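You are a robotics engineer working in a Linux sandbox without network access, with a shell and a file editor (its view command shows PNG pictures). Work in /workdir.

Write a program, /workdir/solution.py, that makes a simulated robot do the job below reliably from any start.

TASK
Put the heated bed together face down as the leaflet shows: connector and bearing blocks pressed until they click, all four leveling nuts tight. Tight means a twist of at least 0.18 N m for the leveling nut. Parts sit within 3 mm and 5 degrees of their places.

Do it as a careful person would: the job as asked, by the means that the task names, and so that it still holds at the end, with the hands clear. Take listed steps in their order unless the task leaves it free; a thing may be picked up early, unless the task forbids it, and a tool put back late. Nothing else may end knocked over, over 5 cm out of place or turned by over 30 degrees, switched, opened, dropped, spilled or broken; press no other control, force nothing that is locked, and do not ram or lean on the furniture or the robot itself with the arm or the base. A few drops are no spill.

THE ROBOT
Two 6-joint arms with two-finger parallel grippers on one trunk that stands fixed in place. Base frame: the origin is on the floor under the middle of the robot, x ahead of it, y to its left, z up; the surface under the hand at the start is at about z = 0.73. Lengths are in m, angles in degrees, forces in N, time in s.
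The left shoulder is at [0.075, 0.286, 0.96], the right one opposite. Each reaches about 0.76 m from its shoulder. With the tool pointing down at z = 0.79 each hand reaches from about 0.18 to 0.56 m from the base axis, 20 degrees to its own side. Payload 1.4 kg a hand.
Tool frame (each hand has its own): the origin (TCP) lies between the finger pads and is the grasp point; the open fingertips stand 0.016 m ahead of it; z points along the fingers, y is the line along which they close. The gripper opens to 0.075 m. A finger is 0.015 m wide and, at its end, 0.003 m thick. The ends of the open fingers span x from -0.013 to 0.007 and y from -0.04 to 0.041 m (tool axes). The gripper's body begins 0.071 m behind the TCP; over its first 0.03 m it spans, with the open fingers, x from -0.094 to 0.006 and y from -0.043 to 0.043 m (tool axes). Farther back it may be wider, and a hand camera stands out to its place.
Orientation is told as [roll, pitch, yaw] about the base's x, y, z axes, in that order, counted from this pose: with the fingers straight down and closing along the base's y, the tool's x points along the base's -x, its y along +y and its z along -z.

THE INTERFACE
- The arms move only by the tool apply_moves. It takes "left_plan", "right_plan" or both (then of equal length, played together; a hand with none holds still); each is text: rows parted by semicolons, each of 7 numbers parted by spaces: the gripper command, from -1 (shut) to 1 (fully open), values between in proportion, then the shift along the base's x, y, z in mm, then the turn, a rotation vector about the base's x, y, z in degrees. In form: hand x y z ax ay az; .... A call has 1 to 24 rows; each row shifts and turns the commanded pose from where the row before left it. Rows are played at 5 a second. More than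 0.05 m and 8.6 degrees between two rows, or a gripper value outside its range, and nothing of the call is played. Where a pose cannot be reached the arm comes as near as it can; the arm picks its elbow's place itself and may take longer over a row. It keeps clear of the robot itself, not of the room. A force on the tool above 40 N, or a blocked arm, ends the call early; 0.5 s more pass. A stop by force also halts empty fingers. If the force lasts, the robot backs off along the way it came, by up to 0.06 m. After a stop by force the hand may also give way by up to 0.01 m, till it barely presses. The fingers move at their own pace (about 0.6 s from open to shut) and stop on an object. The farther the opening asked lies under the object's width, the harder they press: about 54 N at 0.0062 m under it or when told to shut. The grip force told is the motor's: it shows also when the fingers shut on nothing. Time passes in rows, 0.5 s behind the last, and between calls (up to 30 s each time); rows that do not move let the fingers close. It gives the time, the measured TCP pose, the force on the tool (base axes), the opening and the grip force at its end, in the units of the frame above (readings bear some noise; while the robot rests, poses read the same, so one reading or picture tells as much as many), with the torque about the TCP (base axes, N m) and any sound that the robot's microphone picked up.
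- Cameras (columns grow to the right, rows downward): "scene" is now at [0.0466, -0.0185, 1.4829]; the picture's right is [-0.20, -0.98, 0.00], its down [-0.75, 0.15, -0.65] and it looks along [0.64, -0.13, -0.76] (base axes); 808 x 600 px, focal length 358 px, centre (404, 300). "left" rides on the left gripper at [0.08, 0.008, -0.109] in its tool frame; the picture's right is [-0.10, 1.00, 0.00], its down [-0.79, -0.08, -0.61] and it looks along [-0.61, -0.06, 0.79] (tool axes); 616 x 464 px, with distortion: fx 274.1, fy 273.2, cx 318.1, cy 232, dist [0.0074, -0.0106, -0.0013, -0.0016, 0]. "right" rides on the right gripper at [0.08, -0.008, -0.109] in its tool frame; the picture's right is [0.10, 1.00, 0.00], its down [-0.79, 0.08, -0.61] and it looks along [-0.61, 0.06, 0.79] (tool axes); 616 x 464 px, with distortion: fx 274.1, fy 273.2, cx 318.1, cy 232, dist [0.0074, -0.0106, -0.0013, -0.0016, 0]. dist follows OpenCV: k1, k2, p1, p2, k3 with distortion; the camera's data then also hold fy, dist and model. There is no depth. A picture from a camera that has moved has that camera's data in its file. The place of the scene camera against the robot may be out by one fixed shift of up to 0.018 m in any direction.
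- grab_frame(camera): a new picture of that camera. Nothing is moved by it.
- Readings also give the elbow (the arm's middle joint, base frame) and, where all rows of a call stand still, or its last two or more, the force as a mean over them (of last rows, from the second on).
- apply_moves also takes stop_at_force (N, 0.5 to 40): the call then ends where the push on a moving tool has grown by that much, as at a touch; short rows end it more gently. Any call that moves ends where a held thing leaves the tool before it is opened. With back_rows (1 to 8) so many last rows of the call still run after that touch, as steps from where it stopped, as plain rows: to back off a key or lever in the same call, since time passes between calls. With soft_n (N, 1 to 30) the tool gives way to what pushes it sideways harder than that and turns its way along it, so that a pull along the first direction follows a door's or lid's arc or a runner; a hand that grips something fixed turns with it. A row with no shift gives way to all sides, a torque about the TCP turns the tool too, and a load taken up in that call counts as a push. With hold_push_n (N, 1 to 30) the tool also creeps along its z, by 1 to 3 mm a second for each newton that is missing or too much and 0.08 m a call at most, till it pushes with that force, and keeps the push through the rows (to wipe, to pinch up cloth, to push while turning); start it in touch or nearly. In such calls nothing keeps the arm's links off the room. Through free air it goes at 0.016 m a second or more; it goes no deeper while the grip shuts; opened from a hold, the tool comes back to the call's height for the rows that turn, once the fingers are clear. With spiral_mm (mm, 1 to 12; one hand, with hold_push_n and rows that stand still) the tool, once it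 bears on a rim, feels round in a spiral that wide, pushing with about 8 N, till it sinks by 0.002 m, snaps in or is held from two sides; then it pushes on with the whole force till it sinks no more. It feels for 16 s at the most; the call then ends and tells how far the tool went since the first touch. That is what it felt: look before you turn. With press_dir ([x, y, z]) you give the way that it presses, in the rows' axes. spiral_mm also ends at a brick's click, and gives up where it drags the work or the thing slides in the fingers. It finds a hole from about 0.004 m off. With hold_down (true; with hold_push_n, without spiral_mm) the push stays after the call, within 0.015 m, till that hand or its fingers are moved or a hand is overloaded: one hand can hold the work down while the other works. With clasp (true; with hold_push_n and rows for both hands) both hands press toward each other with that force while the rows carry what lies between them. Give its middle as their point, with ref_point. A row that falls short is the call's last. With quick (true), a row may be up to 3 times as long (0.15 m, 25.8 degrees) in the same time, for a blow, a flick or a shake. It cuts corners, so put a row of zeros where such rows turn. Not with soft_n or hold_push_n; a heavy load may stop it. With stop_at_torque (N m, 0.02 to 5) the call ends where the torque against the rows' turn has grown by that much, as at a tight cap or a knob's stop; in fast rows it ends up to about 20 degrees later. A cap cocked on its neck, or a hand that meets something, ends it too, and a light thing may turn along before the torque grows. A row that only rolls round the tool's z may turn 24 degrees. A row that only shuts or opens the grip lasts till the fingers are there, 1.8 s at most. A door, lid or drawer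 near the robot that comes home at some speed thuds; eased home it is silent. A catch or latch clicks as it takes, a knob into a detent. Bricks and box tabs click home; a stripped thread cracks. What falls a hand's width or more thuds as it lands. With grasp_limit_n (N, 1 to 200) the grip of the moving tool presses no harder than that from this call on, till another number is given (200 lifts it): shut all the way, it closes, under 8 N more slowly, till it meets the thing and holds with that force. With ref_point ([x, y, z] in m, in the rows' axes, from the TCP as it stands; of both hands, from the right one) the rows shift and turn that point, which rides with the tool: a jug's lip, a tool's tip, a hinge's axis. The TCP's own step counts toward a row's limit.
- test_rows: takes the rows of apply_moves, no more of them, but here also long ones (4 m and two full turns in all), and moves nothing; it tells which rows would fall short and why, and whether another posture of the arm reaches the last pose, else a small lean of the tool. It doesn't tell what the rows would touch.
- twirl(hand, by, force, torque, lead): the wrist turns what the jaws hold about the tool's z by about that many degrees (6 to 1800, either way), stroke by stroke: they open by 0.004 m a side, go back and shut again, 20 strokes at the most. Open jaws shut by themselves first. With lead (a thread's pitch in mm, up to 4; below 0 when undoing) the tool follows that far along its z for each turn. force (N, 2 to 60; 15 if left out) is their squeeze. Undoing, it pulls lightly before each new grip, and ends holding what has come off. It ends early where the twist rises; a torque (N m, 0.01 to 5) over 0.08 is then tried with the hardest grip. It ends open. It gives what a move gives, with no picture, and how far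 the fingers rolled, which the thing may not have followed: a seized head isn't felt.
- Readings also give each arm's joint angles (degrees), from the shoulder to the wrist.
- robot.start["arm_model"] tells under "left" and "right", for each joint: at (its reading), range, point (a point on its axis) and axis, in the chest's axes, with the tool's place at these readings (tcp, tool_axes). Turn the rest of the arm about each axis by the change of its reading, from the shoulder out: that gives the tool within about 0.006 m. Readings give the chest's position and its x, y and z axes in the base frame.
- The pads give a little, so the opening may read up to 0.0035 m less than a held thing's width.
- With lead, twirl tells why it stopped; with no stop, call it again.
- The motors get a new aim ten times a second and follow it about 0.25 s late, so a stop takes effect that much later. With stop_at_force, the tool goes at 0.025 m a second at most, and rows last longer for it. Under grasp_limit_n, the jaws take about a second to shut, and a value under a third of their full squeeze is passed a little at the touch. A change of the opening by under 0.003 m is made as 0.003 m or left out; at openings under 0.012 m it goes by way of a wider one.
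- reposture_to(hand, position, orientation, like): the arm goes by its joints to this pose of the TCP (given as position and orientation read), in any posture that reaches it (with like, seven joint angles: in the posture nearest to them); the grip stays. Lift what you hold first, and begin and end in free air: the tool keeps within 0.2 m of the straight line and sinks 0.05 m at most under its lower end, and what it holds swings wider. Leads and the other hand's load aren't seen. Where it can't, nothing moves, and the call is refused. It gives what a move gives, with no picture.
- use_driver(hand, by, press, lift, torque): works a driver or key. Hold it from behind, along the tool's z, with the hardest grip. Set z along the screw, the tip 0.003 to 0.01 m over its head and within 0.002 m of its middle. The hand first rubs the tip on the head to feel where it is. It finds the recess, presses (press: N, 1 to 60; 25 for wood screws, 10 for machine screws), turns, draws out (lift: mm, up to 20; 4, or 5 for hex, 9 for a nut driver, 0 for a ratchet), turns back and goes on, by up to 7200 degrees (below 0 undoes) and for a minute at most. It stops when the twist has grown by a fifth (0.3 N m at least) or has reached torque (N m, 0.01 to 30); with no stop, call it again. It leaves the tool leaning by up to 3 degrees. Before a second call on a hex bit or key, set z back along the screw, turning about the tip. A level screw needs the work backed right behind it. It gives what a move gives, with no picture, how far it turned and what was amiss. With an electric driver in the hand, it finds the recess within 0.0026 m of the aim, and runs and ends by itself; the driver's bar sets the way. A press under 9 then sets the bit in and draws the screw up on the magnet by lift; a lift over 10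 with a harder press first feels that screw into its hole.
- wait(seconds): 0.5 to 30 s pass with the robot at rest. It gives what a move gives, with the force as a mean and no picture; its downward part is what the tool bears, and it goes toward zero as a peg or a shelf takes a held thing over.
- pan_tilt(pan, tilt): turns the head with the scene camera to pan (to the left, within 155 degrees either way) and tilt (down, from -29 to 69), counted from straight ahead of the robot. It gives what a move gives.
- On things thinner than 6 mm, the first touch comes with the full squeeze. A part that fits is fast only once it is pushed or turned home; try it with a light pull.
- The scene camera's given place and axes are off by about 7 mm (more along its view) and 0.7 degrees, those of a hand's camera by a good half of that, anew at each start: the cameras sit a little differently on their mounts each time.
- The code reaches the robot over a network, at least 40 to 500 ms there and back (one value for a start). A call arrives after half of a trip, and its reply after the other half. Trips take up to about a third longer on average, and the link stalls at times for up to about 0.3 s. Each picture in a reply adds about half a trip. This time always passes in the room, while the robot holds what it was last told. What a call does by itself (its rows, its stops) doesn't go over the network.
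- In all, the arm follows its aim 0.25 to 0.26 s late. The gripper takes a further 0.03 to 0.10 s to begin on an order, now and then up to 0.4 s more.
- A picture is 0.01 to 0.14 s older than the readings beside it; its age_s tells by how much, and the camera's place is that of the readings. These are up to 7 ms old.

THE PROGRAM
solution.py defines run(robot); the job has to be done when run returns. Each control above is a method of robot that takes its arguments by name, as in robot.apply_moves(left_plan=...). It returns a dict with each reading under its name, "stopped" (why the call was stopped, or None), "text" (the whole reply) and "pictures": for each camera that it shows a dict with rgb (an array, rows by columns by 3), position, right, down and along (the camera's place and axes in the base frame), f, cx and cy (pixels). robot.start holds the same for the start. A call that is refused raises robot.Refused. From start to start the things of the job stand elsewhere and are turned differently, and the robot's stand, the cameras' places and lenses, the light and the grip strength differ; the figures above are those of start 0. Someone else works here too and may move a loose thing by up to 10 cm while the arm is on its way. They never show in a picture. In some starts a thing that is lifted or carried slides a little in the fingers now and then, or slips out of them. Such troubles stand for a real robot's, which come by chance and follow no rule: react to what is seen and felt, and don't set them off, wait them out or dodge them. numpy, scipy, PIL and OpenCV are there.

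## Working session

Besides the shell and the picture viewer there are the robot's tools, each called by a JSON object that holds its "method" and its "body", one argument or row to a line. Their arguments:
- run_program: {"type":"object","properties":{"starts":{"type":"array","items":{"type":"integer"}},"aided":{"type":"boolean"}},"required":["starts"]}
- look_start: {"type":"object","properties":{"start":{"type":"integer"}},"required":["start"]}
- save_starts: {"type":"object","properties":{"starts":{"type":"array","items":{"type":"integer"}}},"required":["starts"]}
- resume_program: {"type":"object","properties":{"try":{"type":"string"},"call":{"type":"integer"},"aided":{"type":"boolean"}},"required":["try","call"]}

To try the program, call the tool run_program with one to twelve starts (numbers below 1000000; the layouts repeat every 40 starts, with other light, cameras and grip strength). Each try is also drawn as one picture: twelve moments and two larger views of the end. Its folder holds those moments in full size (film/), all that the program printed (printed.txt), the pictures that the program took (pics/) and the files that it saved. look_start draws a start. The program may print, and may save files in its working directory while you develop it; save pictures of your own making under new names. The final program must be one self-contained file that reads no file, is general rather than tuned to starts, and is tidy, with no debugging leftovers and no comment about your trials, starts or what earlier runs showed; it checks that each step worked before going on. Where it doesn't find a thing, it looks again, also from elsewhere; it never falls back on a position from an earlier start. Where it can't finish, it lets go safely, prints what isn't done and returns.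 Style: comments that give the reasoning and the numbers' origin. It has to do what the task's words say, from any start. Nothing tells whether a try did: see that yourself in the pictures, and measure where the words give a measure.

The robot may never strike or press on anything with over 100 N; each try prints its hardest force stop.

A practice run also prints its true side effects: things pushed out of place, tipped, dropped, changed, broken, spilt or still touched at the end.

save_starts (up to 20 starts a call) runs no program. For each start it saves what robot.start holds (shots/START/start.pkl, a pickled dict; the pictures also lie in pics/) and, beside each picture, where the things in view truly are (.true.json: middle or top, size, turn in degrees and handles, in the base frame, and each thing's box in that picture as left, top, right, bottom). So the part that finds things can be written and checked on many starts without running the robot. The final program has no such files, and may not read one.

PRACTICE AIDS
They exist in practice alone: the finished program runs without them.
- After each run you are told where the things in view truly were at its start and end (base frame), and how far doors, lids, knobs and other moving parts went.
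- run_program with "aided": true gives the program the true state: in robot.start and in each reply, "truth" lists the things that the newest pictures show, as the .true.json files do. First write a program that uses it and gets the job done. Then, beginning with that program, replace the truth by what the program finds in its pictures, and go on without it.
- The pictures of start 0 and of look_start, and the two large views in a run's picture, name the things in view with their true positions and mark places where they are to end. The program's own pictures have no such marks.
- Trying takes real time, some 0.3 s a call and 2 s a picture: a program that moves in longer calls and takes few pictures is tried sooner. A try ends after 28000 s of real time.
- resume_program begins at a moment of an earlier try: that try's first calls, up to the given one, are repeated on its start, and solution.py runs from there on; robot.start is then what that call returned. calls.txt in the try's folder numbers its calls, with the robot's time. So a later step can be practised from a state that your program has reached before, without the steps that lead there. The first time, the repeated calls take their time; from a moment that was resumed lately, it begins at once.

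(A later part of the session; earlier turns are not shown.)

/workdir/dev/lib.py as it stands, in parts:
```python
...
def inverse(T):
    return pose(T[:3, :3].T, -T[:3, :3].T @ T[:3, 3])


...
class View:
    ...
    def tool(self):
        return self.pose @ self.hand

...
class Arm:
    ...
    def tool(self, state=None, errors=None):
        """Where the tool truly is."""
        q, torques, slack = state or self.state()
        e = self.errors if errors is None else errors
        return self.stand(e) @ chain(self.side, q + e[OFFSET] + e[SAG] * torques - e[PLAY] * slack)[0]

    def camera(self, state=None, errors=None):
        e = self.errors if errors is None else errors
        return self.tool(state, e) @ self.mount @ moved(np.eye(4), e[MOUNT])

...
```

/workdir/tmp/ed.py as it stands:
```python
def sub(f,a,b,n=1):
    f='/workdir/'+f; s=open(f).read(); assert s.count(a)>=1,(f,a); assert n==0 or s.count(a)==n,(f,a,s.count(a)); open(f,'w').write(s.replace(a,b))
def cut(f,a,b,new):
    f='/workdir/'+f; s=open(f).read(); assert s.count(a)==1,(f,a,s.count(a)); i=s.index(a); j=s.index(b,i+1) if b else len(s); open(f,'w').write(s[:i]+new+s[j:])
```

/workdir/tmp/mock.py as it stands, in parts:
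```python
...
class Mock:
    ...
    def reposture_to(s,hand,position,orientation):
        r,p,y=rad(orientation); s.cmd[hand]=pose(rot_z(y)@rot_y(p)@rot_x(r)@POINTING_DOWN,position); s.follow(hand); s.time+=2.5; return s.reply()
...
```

```bash
cd /workdir; cat src/80_fitting.py src/85_nuts.py
```

```text
# ---------------------------------------------------------------------------
# Putting a part on. The holes are at most half a mm wider than their pegs, and
# cameras and pulses are good to about one; the pegs' round tips and a search
# make up the rest.
# ---------------------------------------------------------------------------

# Where to try, in steps along and across the camera's line of sight. A single picture tells least along it.
SEARCH = [(0, 0), (0, 0), (1, 0), (-1, 0), (0.5, 0.8), (0.5, -0.8), (-0.5, 0.8), (-0.5, -0.8), (2, 0), (-2, 0), (0, 0)]


def off_seat(hold, seat, **options):
    """Looks how far the part, which bears on the assembly, is from its seat."""
    hold.cell.gauge.loosen(0.4 * MM, rad(0.2))
    at = difference(hold.look(strained=True, at_plate=True, **options), hold.cell.plate @ seat)
    P('  at', sighted(hold, at), 'read', sighted(hold, difference(hold.pose, hold.cell.plate @ seat))[:3], hold.arm.reading('force'))  #D
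    return at


def line_up(hold, entry, within):
    """Brings the part to where the shoulder alone lowers it to the entry, a pose on the plate, by turns looking
    and pulsing. within: the allowed miss across (mm), in lean and in turn (degrees). Gives how high it hangs."""
    cell, arm, within = hold.cell, hold.arm, np.r_[within[0] * MM, rad(within[1:])]
    short = (cell.plate @ entry)[2, 3] + 5 * MM - hold.pose[2, 3]
    if short > 2 * MM:
        hold.lift(short)
    if arm.adrift:
        arm.anchor(arm.q)
    for left in range(3, -1, -1):
        hold.look(slid=left == 3, at_plate=True)
        if hold.view.on_plate is None and not left:
            raise Trouble("the bed plate is no longer where it was")
        target = cell.plate @ entry
        tool = hold.tool_for(target)
        if left == 3 and not hold.suits(tool, Terrain(cell.things())):
            raise Trouble(f"the {hold.kind.name} has shifted too far in the fingers")
        shoulder, gap = arm.levers(hold.point)[:, 1], difference(target, hold.pose)
        miss = shoulder * gap[2] / shoulder[2] - gap
        near = np.array([norm(miss[:2]), norm(miss[3:5]), abs(miss[5])]) < 1.3 * within
        if not left or (near.all() and -8 * MM < gap[2] < 0 and hold.view.on_plate is not None):
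            P('  try', hold.arm.reply['time'], 'looks', 4 - left, 'miss', sighted(hold, miss), 'height', -gap[2] * 1e3)  #D
            return -gap[2]
        if left > 1 and (not near[1] or norm(gap[:3]) > 25 * MM):
            # A glide strays by up to a centimetre, so it keeps well above the pegs.
            if -gap[2] < 10 * MM:
                hold.lift(gap[2] + 14 * MM)
            straight(arm, hold.tool_for(moved(target, shoulder * 14 * MM / shoulder[2])), 5 * MM)
        arm.aim(tool, hold.point, within, (1.5 * MM, 6 * MM), 7)


def start_on(hold, seat, entry, deep, pitch, within, twist=0):
    """Lowers the part here and there over its seat, and yields each time that it has gone on. All in mm and degrees.
    entry: how high over its seat it meets the peg. deep: how far it has sunk from there once it has found the way.
    pitch: the step of the search. within: as in line_up. twist: of the wobble."""
    arm, entry, deep = hold.arm, entry * MM, deep * MM
    along = hold.cell.plate[:3, :3].T @ unit((hold.pose - arm.camera())[:3, 3] * (1, 1, 0))
    for i, (ahead, aside) in enumerate(np.array(SEARCH) * pitch * MM):
        height = line_up(hold, shifted(seat, ahead * along + aside * np.cross(UP, along) + entry * UP), within)
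        command = arm.lower(height + deep + 7 * MM, hold.point)  # presses with 3 to 5 N
        for size in rad([1.2, 2.5]):
            if hold.pose[2, 3] > (hold.cell.plate @ seat)[2, 3] + entry - deep - 2 * MM:
                arm.wobble(command, size, rad(twist) + size / 2)
        if hold.snapped:
            yield
        at = off_seat(hold, seat)[:3]
        slide = hold.misjudged(at, (0.8, 0.8, np.inf))  # supposing that it is on the peg
        if norm(at[:2]) < 5 * MM and at[2] + slide[2] < entry - deep:
            hold.correct(slide)
            yield
        elif norm(at[:2]) < 5 * MM and i == 0 and at[2] > entry - 0.7 * deep:
            hold.correct(hold.misjudged(at - entry * UP, (np.inf, np.inf, 1)))
    raise Trouble(f"the {hold.kind.name} does not go on")


def slide_home(hold, seat):
    """Down the stud, 12 mm at a time, and at last 3 mm more than is left, which presses with about 2 N."""
    height = hold.part.pose[2, 3] - (hold.cell.plate @ seat)[2, 3]
    while height > 14 * MM:
        hold.lift(-12 * MM)
        height = min(off_seat(hold, seat, slid=True)[2], height - 6 * MM)
    hold.lift(-height - 3 * MM)


def press(arm, point):
    """Bears straight down at a point of the tool, harder and harder until something is heard. Beyond some 28 N the
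    robot soon takes the arm for blocked and eases off, so the last two pushes are only brief ones."""
    start, earlier = arm.q, len(arm.sounds)
    for force in (10, 16, 22, 28, 34, 41):
        command = start + arm.strain(-force * UP, point)
        going = arm.play([start + arm.strain((3 - force) * UP, point), command, command])
        P('  press', force, going, arm.reading('force'), deg(arm.q - start), arm.sounds[earlier:])  #D
        if arm.sounds[earlier:] or (not going and "blocked" not in arm.reply["stopped"]):
            break
    if going:
        arm.play([arm.q + share * (command - arm.q) for share in (0.6, 0.3, 0)])


def press_in(hold):
    if not hold.snapped:
        press(hold.arm, hold.point)
    return hold.snapped


# The studs' round tips end 31 mm over the plate and bear from about 29.5 mm; the relief's pin and the socket are
# 7 mm high, the carriage's pins 6 mm.

def fit_relief(hold, seat):
    """Onto the stud, then turned about that until the second hole meets its pin."""
    next(start_on(hold, seat, 29.5, 5, 1.6, (0.6, 2, 1.5)))
    next(start_on(hold, seat, 7, 3, 0, (3, 3, 1.2), 3))
    slide_home(hold, seat)


def fit_spacer(hold, seat):
    next(start_on(hold, seat, 29.5 - seat[2, 3] / MM, 5, 1.6, (0.6, 2, 30)))
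    slide_home(hold, seat)


def fit_carriage(hold, seat):
    next(start_on(hold, seat, 12, 4, 1.2, (0.6, 1.5, 0.5)))
    slide_home(hold, seat)


def fit_block(hold, seat):
    hold.arm.set_opening(0, HARDEST)
    for _ in start_on(hold, seat, 6, 2, 1, (0.5, 1.5, 1.5), 1):
        if press_in(hold):
            return
        off_seat(hold, seat, slid=True)


def fit_connector(hold, seat):
    """The plug (16 x 9) has 0.4 mm to spare in the socket and no chamfer, so set down flat it only rests on the rim.
    Tipped, one corner dips 1 mm into the opening from anywhere within 3 mm. That corner is drawn into the
    socket's, where the plug sinks; then it is set upright and pressed."""
    cell, arm, tries = hold.cell, hold.arm, []
    arm.set_opening(0, HARDEST)
    terrain = Terrain(cell.things())
    for corner in np.array([(x, y, 0) for x in (-1, 1) for y in (-1, 1)]):
        tipped = pose(rot(rad([-9 * corner[1], 6 * corner[0], 0])), (corner * (5.2, 1.7, 0) + 6 * UP) * MM)
        entry = seat @ tipped @ pose(p=-corner * (8, 4.5, 0) * MM)
        tool = hold.tool_for(cell.plate @ entry)
        if hold.suits(shifted(tool, -4 * MM * UP), terrain):
            tries.append((min(posture_costs(arm, tool[None])[0], 99), entry, seat[:3, :3] @ unit(corner)))
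    for _, entry, towards in sorted(tries, key=lambda t: t[0])[:3] * 2:
        arm.lower(line_up(hold, entry, (0.9, 2, 1)) + 4 * MM, hold.point)
        touching, start = off_seat(hold, seat)[2], arm.q
        for side, down in ((2.5, 2), (4.5, 2.5), (3.5, 7)):  # N; the plate begins to slide at about 5 N
            arm.wobble(start + arm.strain(side * cell.plate[:3, :3] @ towards - down * UP, hold.point), 0, rad(2))
            off_seat(hold, seat)  #D
        at = off_seat(hold, seat, slid=True)
        if at[2] < max(touching - 2 * MM, 4 * MM) and norm(at[:2]) < 4 * MM:
            upright = [moved(arm.tool() @ pose(p=hold.point), -t * at * (0, 0, 0, 1, 1, 0)) for t in eased(6)]
            down = arm.spring(-6 * UP, hold.point)
            arm.glide([arm.reach(T @ pose(p=-hold.point)) + down for T in upright])
            off_seat(hold, seat, slid=True)  #D
            if press_in(hold):
                return
    raise Trouble("the connector does not go in")


def put_on(hold, seat, fit):
    """Carries the part to its seat on the plate, fits it and lets go. Gives its entry among the mounted."""
    cell = hold.cell
    pegs = max(seat[2, 3] + 7 * MM, 31 * MM * (hold.kind is not CONNECTOR))
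    hold.travel(hold.tool_for(shifted(cell.plate @ seat, (pegs - seat[2, 3] + 17 * MM) * UP)))
    part = hold.seat = Part(hold.kind, seat)
    part.raised = START_HEIGHTS.get(hold.kind, 0.0)
    try:
        fit(hold, seat)
    except Trouble:
        if not hold.snapped:
            raise
    if hold.snapped:
        part.raised = 0.0
    cell.mounted.append(part)
    part.tight = not part.raised
    hold.let_go()
    cell.gauge.loosen(1 * MM, rad(0.5))
    return part


def press_home(cell, part):
    """Presses a connector or block that may be sitting loose in its place, with the shut fingertips."""
    def top():
        return apply(cell.plate @ part.pose, part.kind.shape.corners[:, 2].max() * UP)

    terrain, arm = Terrain(cell.things()), cell.use(cell.nearer_arm(top()))
    axes = [tool_axes(bearing(arm, top()) + a, b) for a in rad(range(-90, 91, 15)) for b in rad(range(0, 31, 6))]
    tools = np.array([pose(R, top() + 4 * MM * UP - R @ TIPS) for R in axes])
    R = axes[(posture_costs(arm, tools) + 9 * (terrain.room(tools, 0) < 2 * MM)).argmin()]
    arm.set_opening(0, HARDEST)
    travel(arm, arm.reach(pose(R, top() + 18 * MM * UP - R @ TIPS)))
    if cell.look(arm, at_plate=True).on_plate is None:
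        raise Trouble("the bed plate is no longer where it was")
    T = pose(R, top() - R @ TIPS)
    arm.aim(T, TIPS, (1.2 * MM, rad(3), rad(10)), (4 * MM, 9 * MM))
    arm.lower(3 * MM - arm.gap(T, TIPS)[2], TIPS)
    press(arm, TIPS)
    rise(arm, 35 * MM)
    part.raised, part.tight = 0.0, True


def in_place(cell, part, views=()):
    """Whether a mounted part shows at its seat, within the 3 mm and 5 degrees of the task, in one of these
    pictures or else in one of two more."""
    views, kind = list(views), part.kind
    for i in range(len(views) + 2):
        if i == len(views):
            centre = apply(cell.plate, part.centre)
            views.append(cell.look_at(cell.nearer_arm(centre), centre, views))
        seat = shifted(cell.plate @ part.pose, part.raised * UP)
        sight = Sight(views[i], kind, cell.assembly(but=part))
        T, score = refine([sight], seat, spread((0.5, 0.5, 2), (1.5, 1.5, 2)), reaches=(5, 4, 3, 2, 1.5))
        off = difference(T, seat)
        P('  in place?', kind.name, score, mmdeg(off), views[i].on_plate, truth_gap(cell, Part(kind, seat))); shot(views[i], kind, T, f'in {score:.2f}')  #D
        if score > FITS and norm(off[:3]) < 2.5 * MM and norm(off[3:6 if kind.period else 5]) < rad(4):
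            return True
    return False


# ---------------------------------------------------------------------------
# The nuts: six turns of 0.8 mm, then tight. The tool's roll axis passes 44 mm
# beside the fingertips, so a turn of the upright hand takes the whole arm along,
# whose friction drags the plate about. Tilted by 15 degrees, the wrist stays over
# the nut, and only its soft joints move.
# ---------------------------------------------------------------------------

NUT_WIDTH, STROKE_OPENING, THREAD_LENGTH = 38 * MM, 48 * MM, START_HEIGHTS[NUT]
TIGHT = 0.30  # N m over the wrist's own friction; the task asks 0.18, and the reading is good to about 0.05


def turn_about(arm, centre, angle, drop, **options):
    """Turns the tool about the vertical through the centre, lowering it at once by drop, as far as the arm
    reaches. False if it was stopped."""
    start, way = arm.tool(), [arm.q]
    for t in eased(int(abs(angle) / rad(6.7)) + 1):
        q = arm.solve(shifted(turned(start, rot_z(angle * t), centre), -drop * min(1, 4 * t) * UP), -RESERVE)
        if q is None:
            break
        way.append(q)
    return arm.glide(way[1:] or way, **options)


def fit_nut(hold, seat):
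    """Onto the stud's tip, and a first turn in the grip that carried it, so that it stays when that opens."""
    next(start_on(hold, seat, 10, 2.5, 1.6, (0.6, 1.5, 30)))
    arm, centre = hold.arm, (hold.cell.plate @ seat)[:3, 3]
    turns = -rad(np.arange(0, 46, 5))
    rooms = Terrain(hold.cell.things()).room([turned(arm.tool(), rot_z(a), centre) for a in turns], NUT_WIDTH)
    turn_about(arm, centre, turns[max(np.cumprod(rooms > MM).sum() - 1, 0)], 3 * MM)


class Spanner:
    """A hand that works a mounted nut by strokes, each from the azimuth first down to last."""

    def __init__(self, cell, nut):
        self.cell, self.nut, self.terrain = cell, nut, Terrain(cell.things())
        best = (np.inf,)
        for arm, tilt in itertools.product(cell.arms.values(), rad([12, 17, 22, 27, 33])):
            azimuths = bearing(arm, self.seat) + rad(np.arange(-150, 151, 5))
            tools = np.array([self.tool(azimuth, tilt, 0) for azimuth in azimuths])
            room = self.terrain.room(tools, STROKE_OPENING)
            costs = np.where(room > 1.5 * MM, posture_costs(arm, tools) + 2 * np.exp(-room / (3 * MM)), np.inf)
            for last, n in itertools.product(range(len(costs)), range(6, 38, 2)):
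                if last + n < len(costs):
                    cost = costs[last:last + n + 1].max() + 60 / n + ((tilt - rad(16)) / rad(12)) ** 2
                    best = min(best, (cost, arm, tilt, azimuths[last + n], azimuths[last]), key=lambda b: b[0])
        if not np.isfinite(best[0]):
            raise Trouble("no hand has room to turn the leveling nut")
        _, self.arm, self.tilt, self.first, self.last = best
        self.friction = []  # the twist that was read at the ends of free strokes
        P('  spanner', self.arm.side, best[0], 'tilt', deg(self.tilt), 'az', deg(self.first - bearing(self.arm, self.seat)), deg(self.last - bearing(self.arm, self.seat)))  #D

    @property
    def seat(self):
        return apply(self.cell.plate, self.nut.pose[:3, 3])

    def tool(self, azimuth, tilt=None, height=None):
        """The fingertips reach 3.5 mm past the middle of the nut's rim, and a little less far the more the hand is
        tilted, which keeps their corners off the carriage."""
        tilt, height = tilt or self.tilt, self.nut.raised if height is None else height
        R = tool_axes(azimuth, tilt)
        return pose(R, self.seat + (height + 7.7 * MM + max(tilt - rad(17), 0) * 8 * MM) * UP - 12.5 * MM * R[:, 2])

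    def azimuth(self):
        ahead = heading(self.arm.tool() @ pose(POINTING_DOWN))
        middle = (self.first + self.last) / 2
        return middle + (ahead - middle + np.pi) % (2 * np.pi) - np.pi

    def look(self):
        """Measures the plate, which a stroke may have pushed, and how high the nut still is."""
        cell, nut = self.cell, self.nut
        cell.gauge.loosen(1.5 * MM, rad(1.5))
        view = cell.look(self.arm, at_plate=True)
        seat = cell.plate @ nut.pose
        sight = Sight(view, NUT, cell.assembly(but=nut))
        expected = shifted(seat, nut.raised * UP)
        T, score = refine([sight], expected, spread((0.3, 0.3, 1), 0.5), reaches=(6, 4, 3, 2, 1.5))
        P('  nut', self.arm.reply['time'], score, view.on_plate, mmdeg(difference(T, seat)), 'gap', mmdeg(self.arm.gap(self.tool(self.azimuth()), TCP))[:3], truth_gap(cell, Part(NUT, seat))); shot(view, NUT, T, f'{score:.2f} {view.on_plate}')  #D
        if view.on_plate is None or score < 0.25:
            raise Trouble("the leveling nut or the plate is not where it should be")
        nut.raised = float(np.clip(T[2, 3] - seat[2, 3], 0, THREAD_LENGTH + MM))

    def approach(self, azimuth):
        self.cell.use(self.arm).set_opening(STROKE_OPENING, 12)
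        hover_over(self.arm, self.terrain, self.tool(azimuth), STROKE_OPENING, 14 * MM)
        self.look()
        descend(self.arm, self.tool(azimuth), 4 * MM)

    def grip_at(self, azimuth, squeeze):
        """Goes round the nut with open fingers, and takes hold of it."""
        arm, start = self.arm, self.azimuth()
        arm.anchor(arm.q)  # long turns leave the robot's command a few tenths of a mm off each time
        shares = eased(int(abs(azimuth - start) / rad(7)) + 1)
        arm.glide([arm.reach(self.tool(start + (azimuth - start) * t)) for t in shares])
        self.look()
        arm.aim(self.tool(azimuth), TCP, (2 * MM, rad(3), rad(15)), (-1 * MM, 1.5 * MM), 4)
        arm.set_opening(0, squeeze)
        if not grips_it(arm, NUT_WIDTH):
            raise Trouble("the fingers did not get hold of the leveling nut")

    def stroke(self):
        """Turns the nut on in a light grip. False if it met resistance."""
        arm = self.arm
        self.grip_at(self.first, 12)
        free = turn_about(arm, self.seat, self.last - self.azimuth(), 1.5 * MM, stop_at_torque=0.12)
        P('  stroke', free, deg(self.azimuth() - self.last), arm.reading('force'), arm.reading('wrist_torque'))  #D
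        if free:
            self.friction.append(arm.reading("wrist_torque")[2])
        arm.set_opening(STROKE_OPENING)
        return free

    def undo(self):
        """A stroke the other way, for a nut that has begun askew."""
        self.grip_at(self.last, FIRM)
        turn_about(self.arm, self.seat, self.first - self.azimuth(), 0)
        self.arm.set_opening(STROKE_OPENING)

    def tighten(self):
        """Turns on, bearing down with 10 N so that the plate does not turn along, until the twist is enough.
        That rises by about 0.012 N m a degree, and no step goes over half the way. False if the stroke ends first."""
        arm, friction = self.arm, np.clip(np.median(self.friction or [0.1]), 0.04, 0.12)
        self.look()
        settle(arm, self.tool(self.azimuth()))
        arm.set_opening(0, FIRM)
        start, angle, tight = arm.tool(), rad(8), 0
        down, end = arm.strain(-10 * UP, apply(inverse(start), self.seat)), self.azimuth() - self.last + rad(10)
        while tight < 2 and angle < end:  # a single reading may be noise
            q = arm.solve(turned(start, rot_z(-angle), self.seat), -RESERVE)
            if q is None or not arm.play([q + down] * 2) or not grips_it(arm, NUT_WIDTH):
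                break
            P('  twist', deg(angle), deg(difference(arm.tool(), start)[5]), arm.reading('force'), arm.reading('wrist_torque'), friction)  #D
            lacking = friction + TIGHT - arm.reading("wrist_torque")[2]
            tight += lacking < 0
            angle += rad(np.clip(lacking / 0.03, 2, 8))
        arm.play([arm.q + down / 2, arm.q])
        arm.set_opening(STROKE_OPENING, 12)
        return tight == 2


def screw_down(cell, nut):
    spanner, binds = Spanner(cell, nut), 0
    spanner.approach(spanner.first)
    for _ in range(int(12 * 2 * np.pi / (spanner.first - spanner.last))):  # twice the turns that the thread takes
        if spanner.stroke():
            binds = 0
            continue
        binds += 1
        rise(spanner.arm, 20 * MM)
        spanner.approach(spanner.first)
        if nut.raised < THREAD_LENGTH / 2 and spanner.tighten():
            nut.raised, nut.tight = 0.0, True
            rise(spanner.arm, 35 * MM)
            cell.gauge.loosen(2 * MM, rad(2))
            return
        if nut.raised > THREAD_LENGTH / 2 and binds % 3 == 0:
            spanner.undo()
            spanner.undo()
    raise Trouble("the leveling nut does not get tight")
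```

```bash
cd /workdir; cat src/88_near.py src/90_job.py; cat dev/full.py dev/skip.py dev/opt.py; cat tmp/plan.py tmp/mock.py
```

```text
# ---------------------------------------------------------------------------
# Bringing the plate near. Its studs have to be within 0.53 m of an arm's base for
# the hand to turn about them; if they are not, it is drawn closer on the board.
# ---------------------------------------------------------------------------

PLATE_CORNERS = np.array([(x, y, 0) for x in (-75, 75) for y in (-75, 75)]) * MM
WORK_POINTS = np.array([(x, y, 0) for x, y in (*STUDS, SOCKET)]) * MM


def awkwardness(T):
    """Grows as the studs get too far from the arms or too close to their stand, and as the plate leaves the
    middle, where either arm can bring parts."""
    points = apply(T, WORK_POINTS)
    far = np.min([np.linalg.norm((points - base)[:, :2], axis=1) for base in ARM_BASE.values()], axis=0)
    return (np.logaddexp(0, (far - 0.515) / 0.008) + np.exp((0.33 - points[:, 0]) / 0.015)).sum() + 6 * abs(T[1, 3])


def swept(cell, goal):
    """The plate's poses on the way to the goal."""
    gap = difference(goal, cell.plate)
    return [moved(cell.plate, gap * t) for t in np.linspace(0, 1, int(norm(gap[:3]) / 0.03) + 3)[1:]]


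def in_the_way(cell, goal):
    """The loose parts that the plate comes within 15 mm of; it swings a little as it is drawn."""
    places = [inverse(T) for T in swept(cell, goal)]
    outlines = [(part, apply(part.pose, part.kind.shape.corners)) for part in cell.loose]
    return [part for part, corners in outlines
            if any(np.abs(apply(T, corners)[:, :2]).max(1).min() < 90 * MM for T in places)]


def better_place(cell, stuck):
    """The best pose for the plate on the board, or None if it is not worth moving. stuck: parts that stay."""
    options, now = [], awkwardness(cell.plate)
    for turn, x, y in itertools.product(rad(np.arange(-45, 46, 7.5)), np.arange(-28, 29, 2), np.arange(-8, 9)):
        T = pose(rot_z(turn) @ cell.plate[:3, :3], np.r_[apply(cell.board, (0.01 * x, 0.01 * y, 0))[:2], PLATE_Z])
        if (np.abs(apply(inverse(cell.board) @ T, PLATE_CORNERS)[:, :2]) < BOARD_HALF + 8 * MM).all():
            options.append((awkwardness(T) + 1 + 4 * norm(T[:3, 3] - cell.plate[:3, 3]) + abs(turn), T))
    best = (now, None)
    for cost, T in sorted(options, key=lambda option: option[0]):
        if cost < best[0]:
            parts = in_the_way(cell, T)
            if not any(part.kind is CARRIAGE or part in stuck for part in parts):
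                best = min(best, (cost + 0.7 * len(parts), T), key=lambda b: b[0])
    P('better place', now, best[0], cell.plate[:3, 3] * 1e3, None if best[1] is None else mmdeg(difference(best[1], cell.plate)))  #D
    return best[1]


def drag_plate(cell, goal):
    """Takes the plate by a stud and draws it towards the goal, as far as one grip reaches. A stud in front is
    best, as the plate trails behind it; and its weight is borne best with the fingers closing towards its middle."""
    start, terrain, best = cell.plate, Terrain(cell.things()), (np.inf,)
    gap = difference(goal, start)
    axes = [tool_axes(azimuth, tilt) for azimuth in rad(range(0, 360, 15)) for tilt in rad(range(0, 40, 8))]
    for stud in np.array([(x, y, 19) for x, y in STUDS]) * MM:
        grips = np.array([pose(R, stud - 6 * MM * R[:, 2]) for R in axes])
        outward = unit(stud * (1, 1, 0))
        costs = 1.5 * np.abs(grips[:, :3, 0] @ outward) - 1.5 * unit(gap[:3]) @ start[:3, :3] @ outward
        costs = np.where(terrain.room(start @ grips, 35 * MM) > 4 * MM, costs, np.inf)
        for arm, share in itertools.product(cell.arms.values(), (1, 0.7, 0.4)):
            postures = [posture_costs(arm, moved(start, gap * share * t) @ grips) for t in (0, 0.5, 1)]
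            total = costs + 0.5 * np.max(postures, axis=0) + 8 * (1 - share)
            best = min(best, (total.min(), arm, grips[total.argmin()], share), key=lambda b: b[0])
    if not np.isfinite(best[0]):
        raise Trouble("no hand reaches a stud of the bed plate")
    _, arm, grip, share = best
    P('drag', best[0], arm.side, share, grip[:3, 3] * 1e3, deg(angle_between(grip[:3, 2], -UP)))  #D
    cell.use(arm).set_opening(35 * MM, LIGHT)
    hover_over(arm, terrain, start @ grip, 35 * MM, 30 * MM)
    if cell.look(arm, at_plate=True).on_plate is None:
        raise Trouble("the bed plate is no longer where it was")
    start = cell.plate
    descend(arm, start @ grip, terrain.room([start @ grip], 35 * MM)[0])
    arm.set_opening(0)
    arm.set_opening(0, HARDEST)
    if arm.opening > 2 * MM:
        gap = gap * share + np.r_[9 * MM * unit(gap[:3]), 0, 0, 0]  # by so much the arm yields to the plate's drag
        n = int(max(norm(gap[:3]) / (5 * MM), abs(gap[5]) / rad(2))) + 2
        way = [shifted(moved(start, gap * t), 3 * MM * (t < 1) * UP) @ grip for t in eased(n)]
        arm.glide([arm.reach(T) for T in way])
        T = arm.tool() @ inverse(grip)
        cell.gauge.plate = pose(rot_z(heading(T)), (*T[:2, 3], PLATE_Z))
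    P('  dragged', arm.opening * 1e3, arm.reading('force'), mmdeg(difference(cell.plate, goal)))  #D
    arm.set_opening(35 * MM)
    rise(arm, 35 * MM)
    cell.gauge.loosen(8 * MM, rad(6))
    cell.check_plate()


def bring_near(cell):
    stuck = []
    for _ in range(12):
        goal = better_place(cell, stuck)
        if goal is None:
            return
        parts = in_the_way(cell, goal)
        if not parts:
            drag_plate(cell, goal)
        for part in parts:
            try:
                carry = next_carry(cell, part, reserved=[(PLATE, T) for T in swept(cell, goal)])
            except Trouble:
                stuck.append(part)
                break
            P('===== aside', part.kind.name, carry.cost, carry.arm.side, carry.goal[:3, 3] * 1e3)  #D
            set_down(take(cell, part, carry), carry.goal)


# ---------------------------------------------------------------------------
# The job, in the leaflet's order.
# ---------------------------------------------------------------------------

class Step:
    """One part and its seat on the plate (mm). lowest: how far below or above that the hand has to have room."""

    def __init__(self, kind, place, fit, lowest=0):
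        self.kind, self.seat, self.fit, self.lowest = kind, pose(p=np.array(place) * MM), fit, lowest * MM

    def part(self, cell):
        there = (part for part in cell.mounted if norm((part.pose - self.seat)[:3, 3]) < MM)
        return next((part for part in there if part.kind is self.kind), None)

    def done(self, cell):
        return self.part(cell) is not None and self.part(cell).tight


STEPS = [Step(RELIEF, (*STUDS[0], 0), fit_relief),
         Step(CONNECTOR, (*SOCKET, 0), fit_connector, -2),
         Step(SHORT_SPACER, (*STUDS[0], 5), fit_spacer),
         *(Step(TALL_SPACER, (*stud, 0), fit_spacer) for stud in STUDS[1:]),
         Step(CARRIAGE, (0, 0, 18), fit_carriage),
         *(Step(BLOCK, (x, 0, 22), fit_block, -2) for x in (-22, 22)),
         *(Step(NUT, (*stud, 22), fit_nut, 3) for stud in STUDS)]
SNAPPING, UNDER_CARRIAGE = (CONNECTOR, BLOCK), (RELIEF, SHORT_SPACER, TALL_SPACER)


def choose_carry(cell, step):
    """Of the loose parts of this kind the nearest that can go straight to the seat, else the cheapest."""
    seat, options = cell.plate @ step.seat, []
    goals = twins(step.kind, shifted(seat, step.lowest * UP))
    parts = sorted((p for p in cell.loose if p.kind is step.kind), key=lambda p: norm(p.centre - seat[:3, 3]))
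    for part in parts:
        with contextlib.suppress(Trouble):
            options.append((part, next_carry(cell, part, goals)))
            if options[-1][1].final:
                return options[-1]
    if options:
        return min(options, key=lambda option: option[1].cost)
    if not parts:
        raise Trouble(f"no {step.kind.name} is to be found")
    # A neighbour may be in the fingers' way.
    for other in sorted(cell.loose, key=lambda p: norm(p.centre - parts[0].centre))[1:3]:
        with contextlib.suppress(Trouble):
            around = [(PLATE, pose(p=parts[0].centre))]
            return other, next_carry(cell, other, reserved=around)
    raise Trouble(f"no grip brings the {step.kind.name} to its place")


def mount(cell, step):
    for _ in range(6):
        part, carry = choose_carry(cell, step)
        P('=====', carry.arm.reply['time'], part.kind.name, 'final' * carry.final, 'cost', carry.cost, carry.arm.side, 'from', part.centre * 1e3, deg(angle_between(part.pose[:3, 2], UP)), 'to', carry.goal[:3, 3] * 1e3, deg(angle_between(carry.goal[:3, 2], UP)), 'tilts', *[deg(angle_between((T @ carry.tool)[:3, 2], -UP)) for T in (carry.start, carry.goal)], carry.tool[:3, 3] * 1e3, carry.width * 1e3, deg(carry.arm.joints(carry.goal @ carry.tool)).round())  #D
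        planned_on = cell.plate
        hold = take(cell, part, carry)
        if carry.final:
            seat = shifted(inverse(planned_on) @ carry.goal, -step.lowest * UP)
            return put_on(hold, seat, step.fit)
        set_down(hold, carry.goal)
    raise Trouble(f"the {step.kind.name} cannot be got into a grip that suits its place")


def do(cell, step):
    part = step.part(cell) or mount(cell, step)
    if part.kind is NUT:
        screw_down(cell, part)
    elif part.kind in SNAPPING:
        if not part.tight:
            press_home(cell, part)
    elif not in_place(cell, part, [cell.look(cell.working, at_plate=True)]):
        cell.mounted.remove(part)
        raise Trouble(f"the {part.kind.name} did not stay in its place")
    else:
        part.tight = True


def free_hand(cell):
    """Gets the working hand clear. What it holds goes back to where it was taken from."""
    arm, hold = cell.working, cell.hold
    if arm is None:
        return
    if hold and grips_it(arm, hold.carry.width):
        rise(arm, 40 * MM)
        set_down(hold, hold.carry.start)
    cell.hold = None
    if arm.grip < -0.9:
        arm.set_opening(arm.opening + 12 * MM)
    rise(arm, 40 * MM)


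def take_stock(cell):
    """After a mishap nothing is taken for granted: plate, mounted parts and loose parts are all looked at."""
    hold = cell.hold
    lost = hold and not grips_it(hold.arm, hold.carry.width) and hold.seat
    free_hand(cell)
    cell.check_plate()
    if lost and in_place(cell, lost):  # it has slipped out of the fingers right into its place
        cell.mounted.append(lost)
    for part in cell.mounted[::-1]:
        fast = part.kind in START_HEIGHTS and part.raised < START_HEIGHTS[part.kind] / 2
        covered = part.kind in UNDER_CARRIAGE and any(other.kind is CARRIAGE for other in cell.mounted)
        if not fast and not covered and not in_place(cell, part):
            cell.mounted.remove(part)
    survey(cell)


def assemble(cell):
    """Does whichever step comes first of those not done. A step may fail six times before the job is given up."""
    failures, fresh = collections.Counter(), False
    while True:
        if "pop" in cell.sounds and cell.hold is None:  # something has come loose, and the sound does not tell what
            cell.sounds.clear()
            for part in cell.mounted:
                if part.kind in SNAPPING:
                    part.raised, part.tight, fresh = START_HEIGHTS[part.kind], False, False
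        step = next((step for step in STEPS if not step.done(cell)), None)
        try:
            if cell.board is None:
                cell.calibrate()
                survey(cell)
            elif not fresh:
                take_stock(cell)
            fresh = True
            if not cell.mounted:
                bring_near(cell)
            step = next((step for step in STEPS if not step.done(cell)), None)
            if step is None:
                return
            checkpoint(cell, f'{STEPS.index(step):02d}')  #D
            do(cell, step)
        except (Trouble, cell.robot.Refused) as trouble:
            P('TROUBLE', trouble, cell.working and cell.working.reply['time'], where(trouble))  #D
            failures[step] += 1
            if failures[step] > 6:
                raise Trouble(str(trouble)) from trouble
            if cell.working:
                cell.mishaps.append((cell.working, cell.working.tool()))
            fresh = False


def run(robot):
    cell = Cell(robot)
    try:
        assemble(cell)
    except Trouble as trouble:
        print(f"Stopped, because {trouble}.")
        with contextlib.suppress(Trouble, robot.Refused):
            free_hand(cell)
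    for arm in cell.arms.values():
        with contextlib.suppress(Trouble, robot.Refused):
            park(arm)
    left = collections.Counter(step.kind.name for step in STEPS if not step.done(cell))
    undone = ", ".join(f"{n} x {name}" for name, n in left.items())
    print(f"Not done: {undone}." if left else "The heated bed is together.")
_run=run
class Enough(BaseException): pass
_checkpoint=checkpoint
SEEN=[0]
def checkpoint(cell,name):
    _checkpoint(cell,name); SEEN[0]+=1
    if int(name)>=globals().get('UNTIL',99) or cell.robot.time>globals().get('LIMIT',5000): raise Enough
def run(robot):
    try: _run(counted(robot))
    except Enough: print('enough')
    P('END',ROBOT[0].calls,ROBOT[0].time,'cpu',time.process_time())
_do=do; FAILS=collections.Counter(); SKIP=set(); _done=Step.done
Step.done=lambda s,c: STEPS.index(s) in SKIP or _done(s,c)
def do(cell,step):
    i=STEPS.index(step)
    try: _do(cell,step)
    except Exception as t:
        FAILS[i]+=1
        if not isinstance(t,Trouble): P('CRASH',traceback.format_exc())
        if (i==1 and 'not go in' in str(t)) or FAILS[i]>=(3 if i<9 else 2):
            if i in (0,6): raise Enough
            SKIP.add(i); P('SKIP',i)
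        raise Trouble(f'{t} @ {where(t)}')
LIMIT=3600
import sys,time,json,glob,pickle; sys.path.insert(0,'/workdir/dev')
from lib import *
import lib
np.set_printoptions(precision=0,suppress=True,linewidth=200)
KEY={RELIEF:'relief',CONNECTOR:'connector',SHORT_SPACER:'short',TALL_SPACER:'tall',CARRIAGE:'carriage',BLOCK:'block',NUT:'nut'}
class R: pass
def layout(n):
    r=R(); r.start=pickle.load(open(f'/workdir/shots/{n}/start.pkl','rb')); c=Cell(r); seen={}
    for f in glob.glob(f'/workdir/shots/{n}/pics/*.true.json'):
        d=json.load(open(f)); d=d if isinstance(d,list) else d.get('things',d)
        for t in d:
            if 'size' in t: seen[t['name'],tuple(t['centre'])]=t
    tr=list(seen.values()); g=lambda s:[t for t in tr if s in t['name']][0]
    t=g('bed plate'); c.gauge=Gauge(c.arms,pose(rot_z(rad(t['yaw'])),(*t['centre'][:2],PLATE_Z)))
    t=g('work board'); T=pose(rot_z(rad(t['yaw'])),(*t['centre'][:2],BOARD_Z)); c.board=T if T[0,1]>0 else T@pose(rot_z(np.pi))
    for t in tr:
        for k in KINDS:
            if KEY[k] in t['name']:
                p=np.array(t['centre']); Rm=rot_z(rad(t['yaw'])); tilt=t['tilt']
                if tilt>60:
                    Rm=Rm@rot_x(np.pi/2)
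                    if tilt>170: Rm=Rm@rot_x(np.pi/2)
                elif tilt>2: Rm=rot(np.cross(UP,board_edge(c.board,p)[1])*rad(tilt))@Rm
                T=pose(Rm,p-Rm@k.shape.centre); c.loose.append(Part(k,T))
                if k is CARRIAGE: c.fixtures.append((RAILS,T))
    return c
def tl(T,k): return round(deg(angle_between((T@k.tool)[:3,2],-UP)))
if __name__=='__main__':
  for n in map(int,sys.argv[1:]):
    c=layout(n); t0=time.process_time(); out=[]; stuck=[]
    for _ in range(8):
        goal=better_place(c,stuck)
        if goal is None: break
        parts=in_the_way(c,goal)
        if not parts:
            out.append(f'MOVE {c.plate[:2,3]*1e3}->{goal[:2,3]*1e3} {deg(difference(goal,c.plate)[5]):.0f}deg aw {awkwardness(c.plate):.1f}->{awkwardness(goal):.1f}'); c.gauge.plate=goal
        for p in parts:
            try: k=next_carry(c,p,reserved=[(PLATE,T) for T in swept(c,goal)]); p.pose=k.goal; out.append(f'aside:{KEY[p.kind]}:{k.cost:.1f}')
            except Trouble: stuck.append(p); out.append(f'STUCK:{KEY[p.kind]}'); break
    out.append(f'aw {awkwardness(c.plate):.1f} |')
    for step in STEPS:
        s=[]
        try:
            for _ in range(6):
                p,k=choose_carry(c,step); s.append(f"{k.arm.side[0]}{k.cost:.1f}"+('' if p.kind is step.kind else '!'))
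                if k.final:
                    c.loose.remove(p); s.append(f't{tl(k.goal,k)}'); break
                p.pose=laid_flat(p.kind,k.goal)
                if p.pose is None:
                    rest=max(p.kind.rests,key=lambda r:(k.goal[:3,:3]@r[2])[2]); p.pose=turned(k.goal,turn_onto(k.goal[:3,:3]@rest[2],UP),apply(k.goal,p.kind.shape.centre))
                p.pose=shifted(p.pose,(ground(c.board,p.centre)-lowest(p.kind,p.pose))*UP)
            else: s.append('LOOP')
        except Trouble as e: s.append('NONE' if 'found' in str(e) else 'FAIL')
        m=Part(step.kind,step.seat); c.mounted.append(m)
        if step.kind is NUT:
            try: sp=Spanner(c,m); s.append(f'[{sp.arm.side[0]}{deg(sp.tilt):.0f}/{deg(sp.first-sp.last):.0f}]')
            except Trouble: s.append('[NOTURN]')
        out.append(KEY[step.kind][:4]+':'+'>'.join(s))
    print(n,' '.join(out),f'{time.process_time()-t0:.0f}s',flush=True)
"""dry run of the whole job with perfect perception: finds python errors, reach failures, collisions, time"""
import sys,time,json,glob,pickle,traceback,os
src=''.join(open(f).read() for f in sorted(glob.glob('/workdir/src/*.py')))
exec(src); exec(open('/workdir/dev/tools.py').read())
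VERB=os.environ.get('V'); OUT=[]
def P(*a,file='log'):
    if file!='log': return
    if VERB: print(*[round(float(x),2) if isinstance(x,(float,np.floating)) else x for x in a],flush=True)
    if a[0]=='=====': OUT.append(f"{KEY[[k for k in KINDS if k.name==a[2]][0]][:4]}{'' if a[3] else '~'}{a[6][0]}{a[5]:.0f}")
    if a[0]=='===== aside': OUT.append('aside')
    if a[0]=='drag': OUT.append('DRAG')
    if a[0]=='  spanner': OUT.append(f'[{a[1][0]}{a[4]:.0f}/{a[6]-a[7]:.0f}]')
    if a[0]=='TROUBLE': OUT.append(f'\n   TROUBLE({a[1]}; {a[3]})')
def shot(*a,**k): pass
def checkpoint(c,n): pass
def truth_gap(*a): return ''
class Refused(Exception): pass
rng=np.random.default_rng(0)
class Mock:
    Refused=Refused
    def __init__(s,n):
        s.start=pickle.load(open(f'/workdir/shots/{n}/start.pkl','rb')); s.time=0; s.calls=0; s.pics=0; s.width=0; s.sound=''; s.turn=0; s.tz=.07; s.cell=None; s.key=None
        s.q={d:read_joints(d,s.start) for d in SIDES}; s.cmd={d:read_tool(d,s.start) for d in SIDES}; s.open={d:.075 for d in SIDES}
    def reply(s,stopped=None):
        s.calls+=1; r={'time':round(s.time,1),'stopped':stopped,'text':'heard: '+s.sound}; s.sound=''
        for d in SIDES:
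            q=s.q[d]; T=chain(d,q)[0]; R=T[:3,:3]@POINTING_DOWN; g=1 if d=='right' else -1
            r.update({d+'_position':T[:3,3].tolist(),d+'_orientation':deg([math.atan2(R[2,1],R[2,2]),-math.asin(R[2,0]),heading(R)]),d+'_opening':s.open[d],
              d+'_joint angles':deg([g*q[0],q[1],0,q[2],q[3],np.pi/2-g*q[4],-g*q[5]]),d+'_force':[0,0,0],d+'_wrist_torque':[0,0,s.tz],d+'_grip_force':0})
        return r
    def follow(s,d):
        q=joints_for(d,s.cmd[d]); q[5]=s.q[d][5]+(q[5]-s.q[d][5]+np.pi)%(2*np.pi)-np.pi
        if not np.isfinite(q).all() or (q<JOINT_LOW-rad([5,5,14,6,6,6])).any() or (q>JOINT_HIGH+rad(6)).any():
            OUT.append(f'\n   LIMIT({deg(q).round()} {[f.name for f in traceback.extract_stack()][-7:-3]})'); return
        e=q-s.q[d]; s.q[d]=s.q[d]+np.sign(e)*np.maximum(np.abs(e)-LAG,0)
    def apply_moves(s,**k):
        d='left' if 'left_plan' in k else 'right'; rows=np.array([[float(v) for v in r.split()] for r in k[d+'_plan'].split(';')]); assert len(rows)<=24
        Ts=[]; stopped=None; names=[f.name for f in traceback.extract_stack()]
        for r in rows:
            assert norm(r[1:4])<=50 and norm(r[4:])<=8.6 and abs(r[0])<=1,r
            s.cmd[d]=moved(s.cmd[d],np.r_[r[1:4]*MM,rad(r[4:])]); q0=s.q[d][5]; s.follow(d); s.time+=.2; s.open[d]=max((r[0]+1)/2*.075,s.width-.0015 if r[0]<-.99 else 0)
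            Ts.append(s.cell.arms[d].tool(s.cell.arms[d].state(s.q[d])))
            if 'stop_at_torque' in k:
                s.turn+=abs(q0-s.q[d][5])/2/np.pi
                if s.turn>6: stopped='torque'; s.cmd[d]=chain(d,s.q[d])[0]; break
        s.tz=s.tz+.03 if 'tighten' in names and len(rows)==2 else .07
        if 'press' in names: s.sound='snap'
        s.time+=.8
        if 'travel' in names and s.cell.board is not None:
            c=s.cell; things=c.things(); key=[(id(a),b.tobytes()) for a,b in things]
            if key!=s.key: s.key=key; s.terr=Terrain(things)
            room=s.terr.room(Ts,s.open[d]); 
            if c.hold: room=np.minimum(room,[s.terr.distance(apply(T@c.hold.on_tool,c.hold.kind.shape.corners)).min()-1e-3 for T in Ts])
            if room[2:].size and room[2:].min()<0: OUT.append(f'\n   HIT({room.min()*1e3:.0f} row {room.argmin()}/{len(room)} at {Ts[room.argmin()][:3,3]*1e3} {names[-7:-4]})')
        return s.reply(stopped)
    def reposture_to(s,hand,position,orientation):
        r,p,y=rad(orientation); s.cmd[hand]=pose(rot_z(y)@rot_y(p)@rot_x(r)@POINTING_DOWN,position); s.follow(hand); s.time+=2.5; return s.reply()
def pulse(s,step):
    r=s.robot; r.q[s.side]=r.q[s.side]+step+(step!=0)*rng.normal(size=6)*PULSE_SCATTER*.7; r.cmd[s.side]=s.command=chain(s.side,s.q)[0]; r.time+=1.4; s.note(r.reply()); return True
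Arm.pulse=pulse
_wob=Arm.wobble
def wobble(s,*a):
    _wob(s,*a); h=s.robot.cell.hold
    if h.kind is CONNECTOR:
        T=h.pose.copy(); T[:3,3]=apply(h.cell.plate,(.005,.06,.003)); s.robot.q[s.side]=s.reach(h.tool_for(T)); s.note(s.robot.reply()); s.robot.cmd[s.side]=s.command=chain(s.side,s.q)[0]
Arm.wobble=wobble
def look(c,arm,held=(),**k):
    v=View(c.robot.start['pictures'][arm.side]); v.pose,v.tool,v.on_plate=arm.camera(),arm.tool(),100; c.robot.pics+=1; c.robot.calls+=1; c.robot.time+=1; return v
Cell.look=look
class Sight:
    def __init__(s,view,kind,b=()): s.view=view; s.kind=kind
    def score(s,T): return .8
def refine(sights,T,doubt,**k):
    if 'screw_down' in [f.name for f in traceback.extract_stack()]: T=T.copy(); T[2,3]=PLATE_Z+.022+max(6-ROBOT[0].turn,0)*.0008
    return T,.8
def likely_poses(sights,turns,point,reach,count): return [pose(turns[0],point-turns[0]@sights[0].kind.shape.centre)]
_take,_drag,_screw,_set=take,drag_plate,screw_down,set_down
def take(c,p,k): c.robot.width=k.width; return _take(c,p,k)
def drag_plate(c,g): c.robot.width=.006; return _drag(c,g)
def screw_down(c,n): c.robot.width=.038; c.robot.turn=0; return _screw(c,n)
def set_down(h,g): ROBOT[0].last=h; return _set(h,g)
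def examine(c,kind,point,thorough=False):
    v=[c.look_at(c.nearer_arm(point),point)]; c.look_at(c.nearer_arm(point),point,v)
    T=c.robot.last.part.pose; F=laid_flat(kind,T)
    if F is None:
        rest=max(kind.rests,key=lambda r:(T[:3,:3]@r[2])[2]); up=T[:3,:3]@rest[2]
        if not kind.period and abs(T[2,2])<.6: up=unit(UP-T[:3,2]*T[2,2])
        F=turned(T,turn_onto(up,UP),apply(T,kind.shape.centre))
    p=Part(kind,F); p.pose=shifted(F,(ground(c.board,p.centre)-lowest(kind,F))*UP); c.loose.append(p); return p
def survey(c,attempts=2):
    for p in c.loose:
        v=[c.look_at(c.nearer_arm(p.centre),p.centre)]; c.look_at(c.nearer_arm(p.centre),p.centre,v)
    c.doubtful=[]
def calibrate(c):
    n=c.robot.n; seen={}; c.robot.cell=c
    for f in glob.glob(f'/workdir/shots/{n}/pics/*.true.json'):
        d=json.load(open(f)); d=d if isinstance(d,list) else d.get('things',d)
        for t in d:
            if 'size' in t: seen[t['name'],tuple(t['centre'])]=t
    tr=list(seen.values()); g=lambda s:[t for t in tr if s in t['name']][0]
    t=g('bed plate'); c.gauge=Gauge(c.arms,pose(rot_z(rad(t['yaw'])),(*t['centre'][:2],PLATE_Z)))
    t=g('work board'); T=pose(rot_z(rad(t['yaw'])),(*t['centre'][:2],BOARD_Z)); c.board=T if T[0,1]>0 else T@pose(rot_z(np.pi))
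    for t in tr:
        for k in KINDS:
            if KEY[k] in t['name']:
                p=np.array(t['centre']); Rm=rot_z(rad(t['yaw'])); tilt=t['tilt']
                if tilt>60:
                    Rm=Rm@rot_x(np.pi/2)
                    if tilt>170: Rm=Rm@rot_x(np.pi/2)
                elif tilt>2: Rm=rot(np.cross(UP,board_edge(c.board,p)[1])*rad(tilt))@Rm
                T=pose(Rm,p-Rm@k.shape.centre); c.loose.append(Part(k,T))
                if k is CARRIAGE: c.fixtures.append((RAILS,T))
    for k in KINDS:   # what the start pictures do not show
        while missing(c,k)>0:
            pl=free_places(c,k,Terrain(c.things()))[-1]; c.loose.append(Part(k,pose(p=pl))); OUT.append('(+'+KEY[k]+')')
    for a in c.arms.values(): a.calibrated=True
    c.robot.time+=100
Cell.calibrate=calibrate
if __name__=='__main__':
  for n in map(int,sys.argv[1:]):
    r=ROBOT[0]=Mock(n); r.n=n; OUT.clear(); t0=time.process_time()
    try: run(r)
    except Exception: traceback.print_exc()
    print(n,' '.join(OUT),f'| {r.time:.0f}s calls {r.calls} pics {r.pics} cpu {time.process_time()-t0:.0f}',flush=True)
```

```bash
cd /workdir; cp -r src src_v5; python3 - <<'E'
import sys; sys.path.insert(0,'tmp')
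from ed import *
s=open('tmp/mock.py').read()
s=s.replace("def reposture_to(s,hand,position,orientation):","def reposture_to(s,hand,position,orientation,like=None):")
s=s.replace("v.pose,v.tool,v.on_plate=arm.camera(),arm.tool(),100;","v.pose,v.on_plate=arm.camera(),100; v.hand=inverse(v.pose)@arm.tool();")
open('tmp/mock.py','w').write(s)
E
export OMP_NUM_THREADS=1; (timeout 250 python3 -u tmp/mock.py 39 4 > tmp/mock1.txt 2>&1 &) ; timeout 250 python3 -u tmp/mock.py 21 9; sleep 5; cat tmp/mock1.txt
```

```text
21 DRAG relil2 | 275s calls 78 pics 32 cpu 2
9 (+nut) aside | 250s calls 64 pics 29 cpu 2
Traceback (most recent call last):
  File "/workdir/tmp/mock.py", line 122, in <module>
    try: run(r)
         ~~~^^^
  File "<string>", line 2603, in run
  File "<string>", line 2584, in assemble
  File "<string>", line 2456, in bring_near
  File "/workdir/tmp/mock.py", line 78, in take
    def take(c,p,k): c.robot.width=k.width; return _take(c,p,k)
                                                   ~~~~~^^^^^^^
  File "<string>", line 1936, in take
  File "<string>", line 1860, in look
  File "<string>", line 1799, in fit_held
AttributeError: 'Sight' object has no attribute 'shape'
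39 aside | 248s calls 63 pics 29 cpu 3
Traceback (most recent call last):
  File "/workdir/tmp/mock.py", line 122, in <module>
    try: run(r)
         ~~~^^^
  File "<string>", line 2603, in run
  File "<string>", line 2584, in assemble
  File "<string>", line 2456, in bring_near
  File "/workdir/tmp/mock.py", line 78, in take
    def take(c,p,k): c.robot.width=k.width; return _take(c,p,k)
                                                   ~~~~~^^^^^^^
  File "<string>", line 1936, in take
  File "<string>", line 1860, in look
  File "<string>", line 1799, in fit_held
AttributeError: 'Sight' object has no attribute 'shape'
4 aside | 258s calls 66 pics 29 cpu 2Traceback (most recent call last):
  File "/workdir/tmp/mock.py", line 122, in <module>
    try: run(r)
         ~~~^^^
  File "<string>", line 2603, in run
  File "<string>", line 2589, in assemble
  File "<string>", line 2523, in do
  File "<string>", line 2514, in mount
  File "/workdir/tmp/mock.py", line 78, in take
    def take(c,p,k): c.robot.width=k.width; return _take(c,p,k)
                                                   ~~~~~^^^^^^^
  File "<string>", line 1936, in take
  File "<string>", line 1860, in look
  File "<string>", line 1799, in fit_held
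AttributeError: 'Sight' object has no attribute 'shape'
Traceback (most recent call last):
  File "/workdir/tmp/mock.py", line 122, in <module>
    try: run(r)
         ~~~^^^
  File "<string>", line 2603, in run
  File "<string>", line 2584, in assemble
  File "<string>", line 2456, in bring_near
  File "/workdir/tmp/mock.py", line 78, in take
    def take(c,p,k): c.robot.width=k.width; return _take(c,p,k)
                                                   ~~~~~^^^^^^^
  File "<string>", line 1936, in take
  File "<string>", line 1860, in look
  File "<string>", line 1799, in fit_held
AttributeError: 'Sight' object has no attribute 'shape'
```

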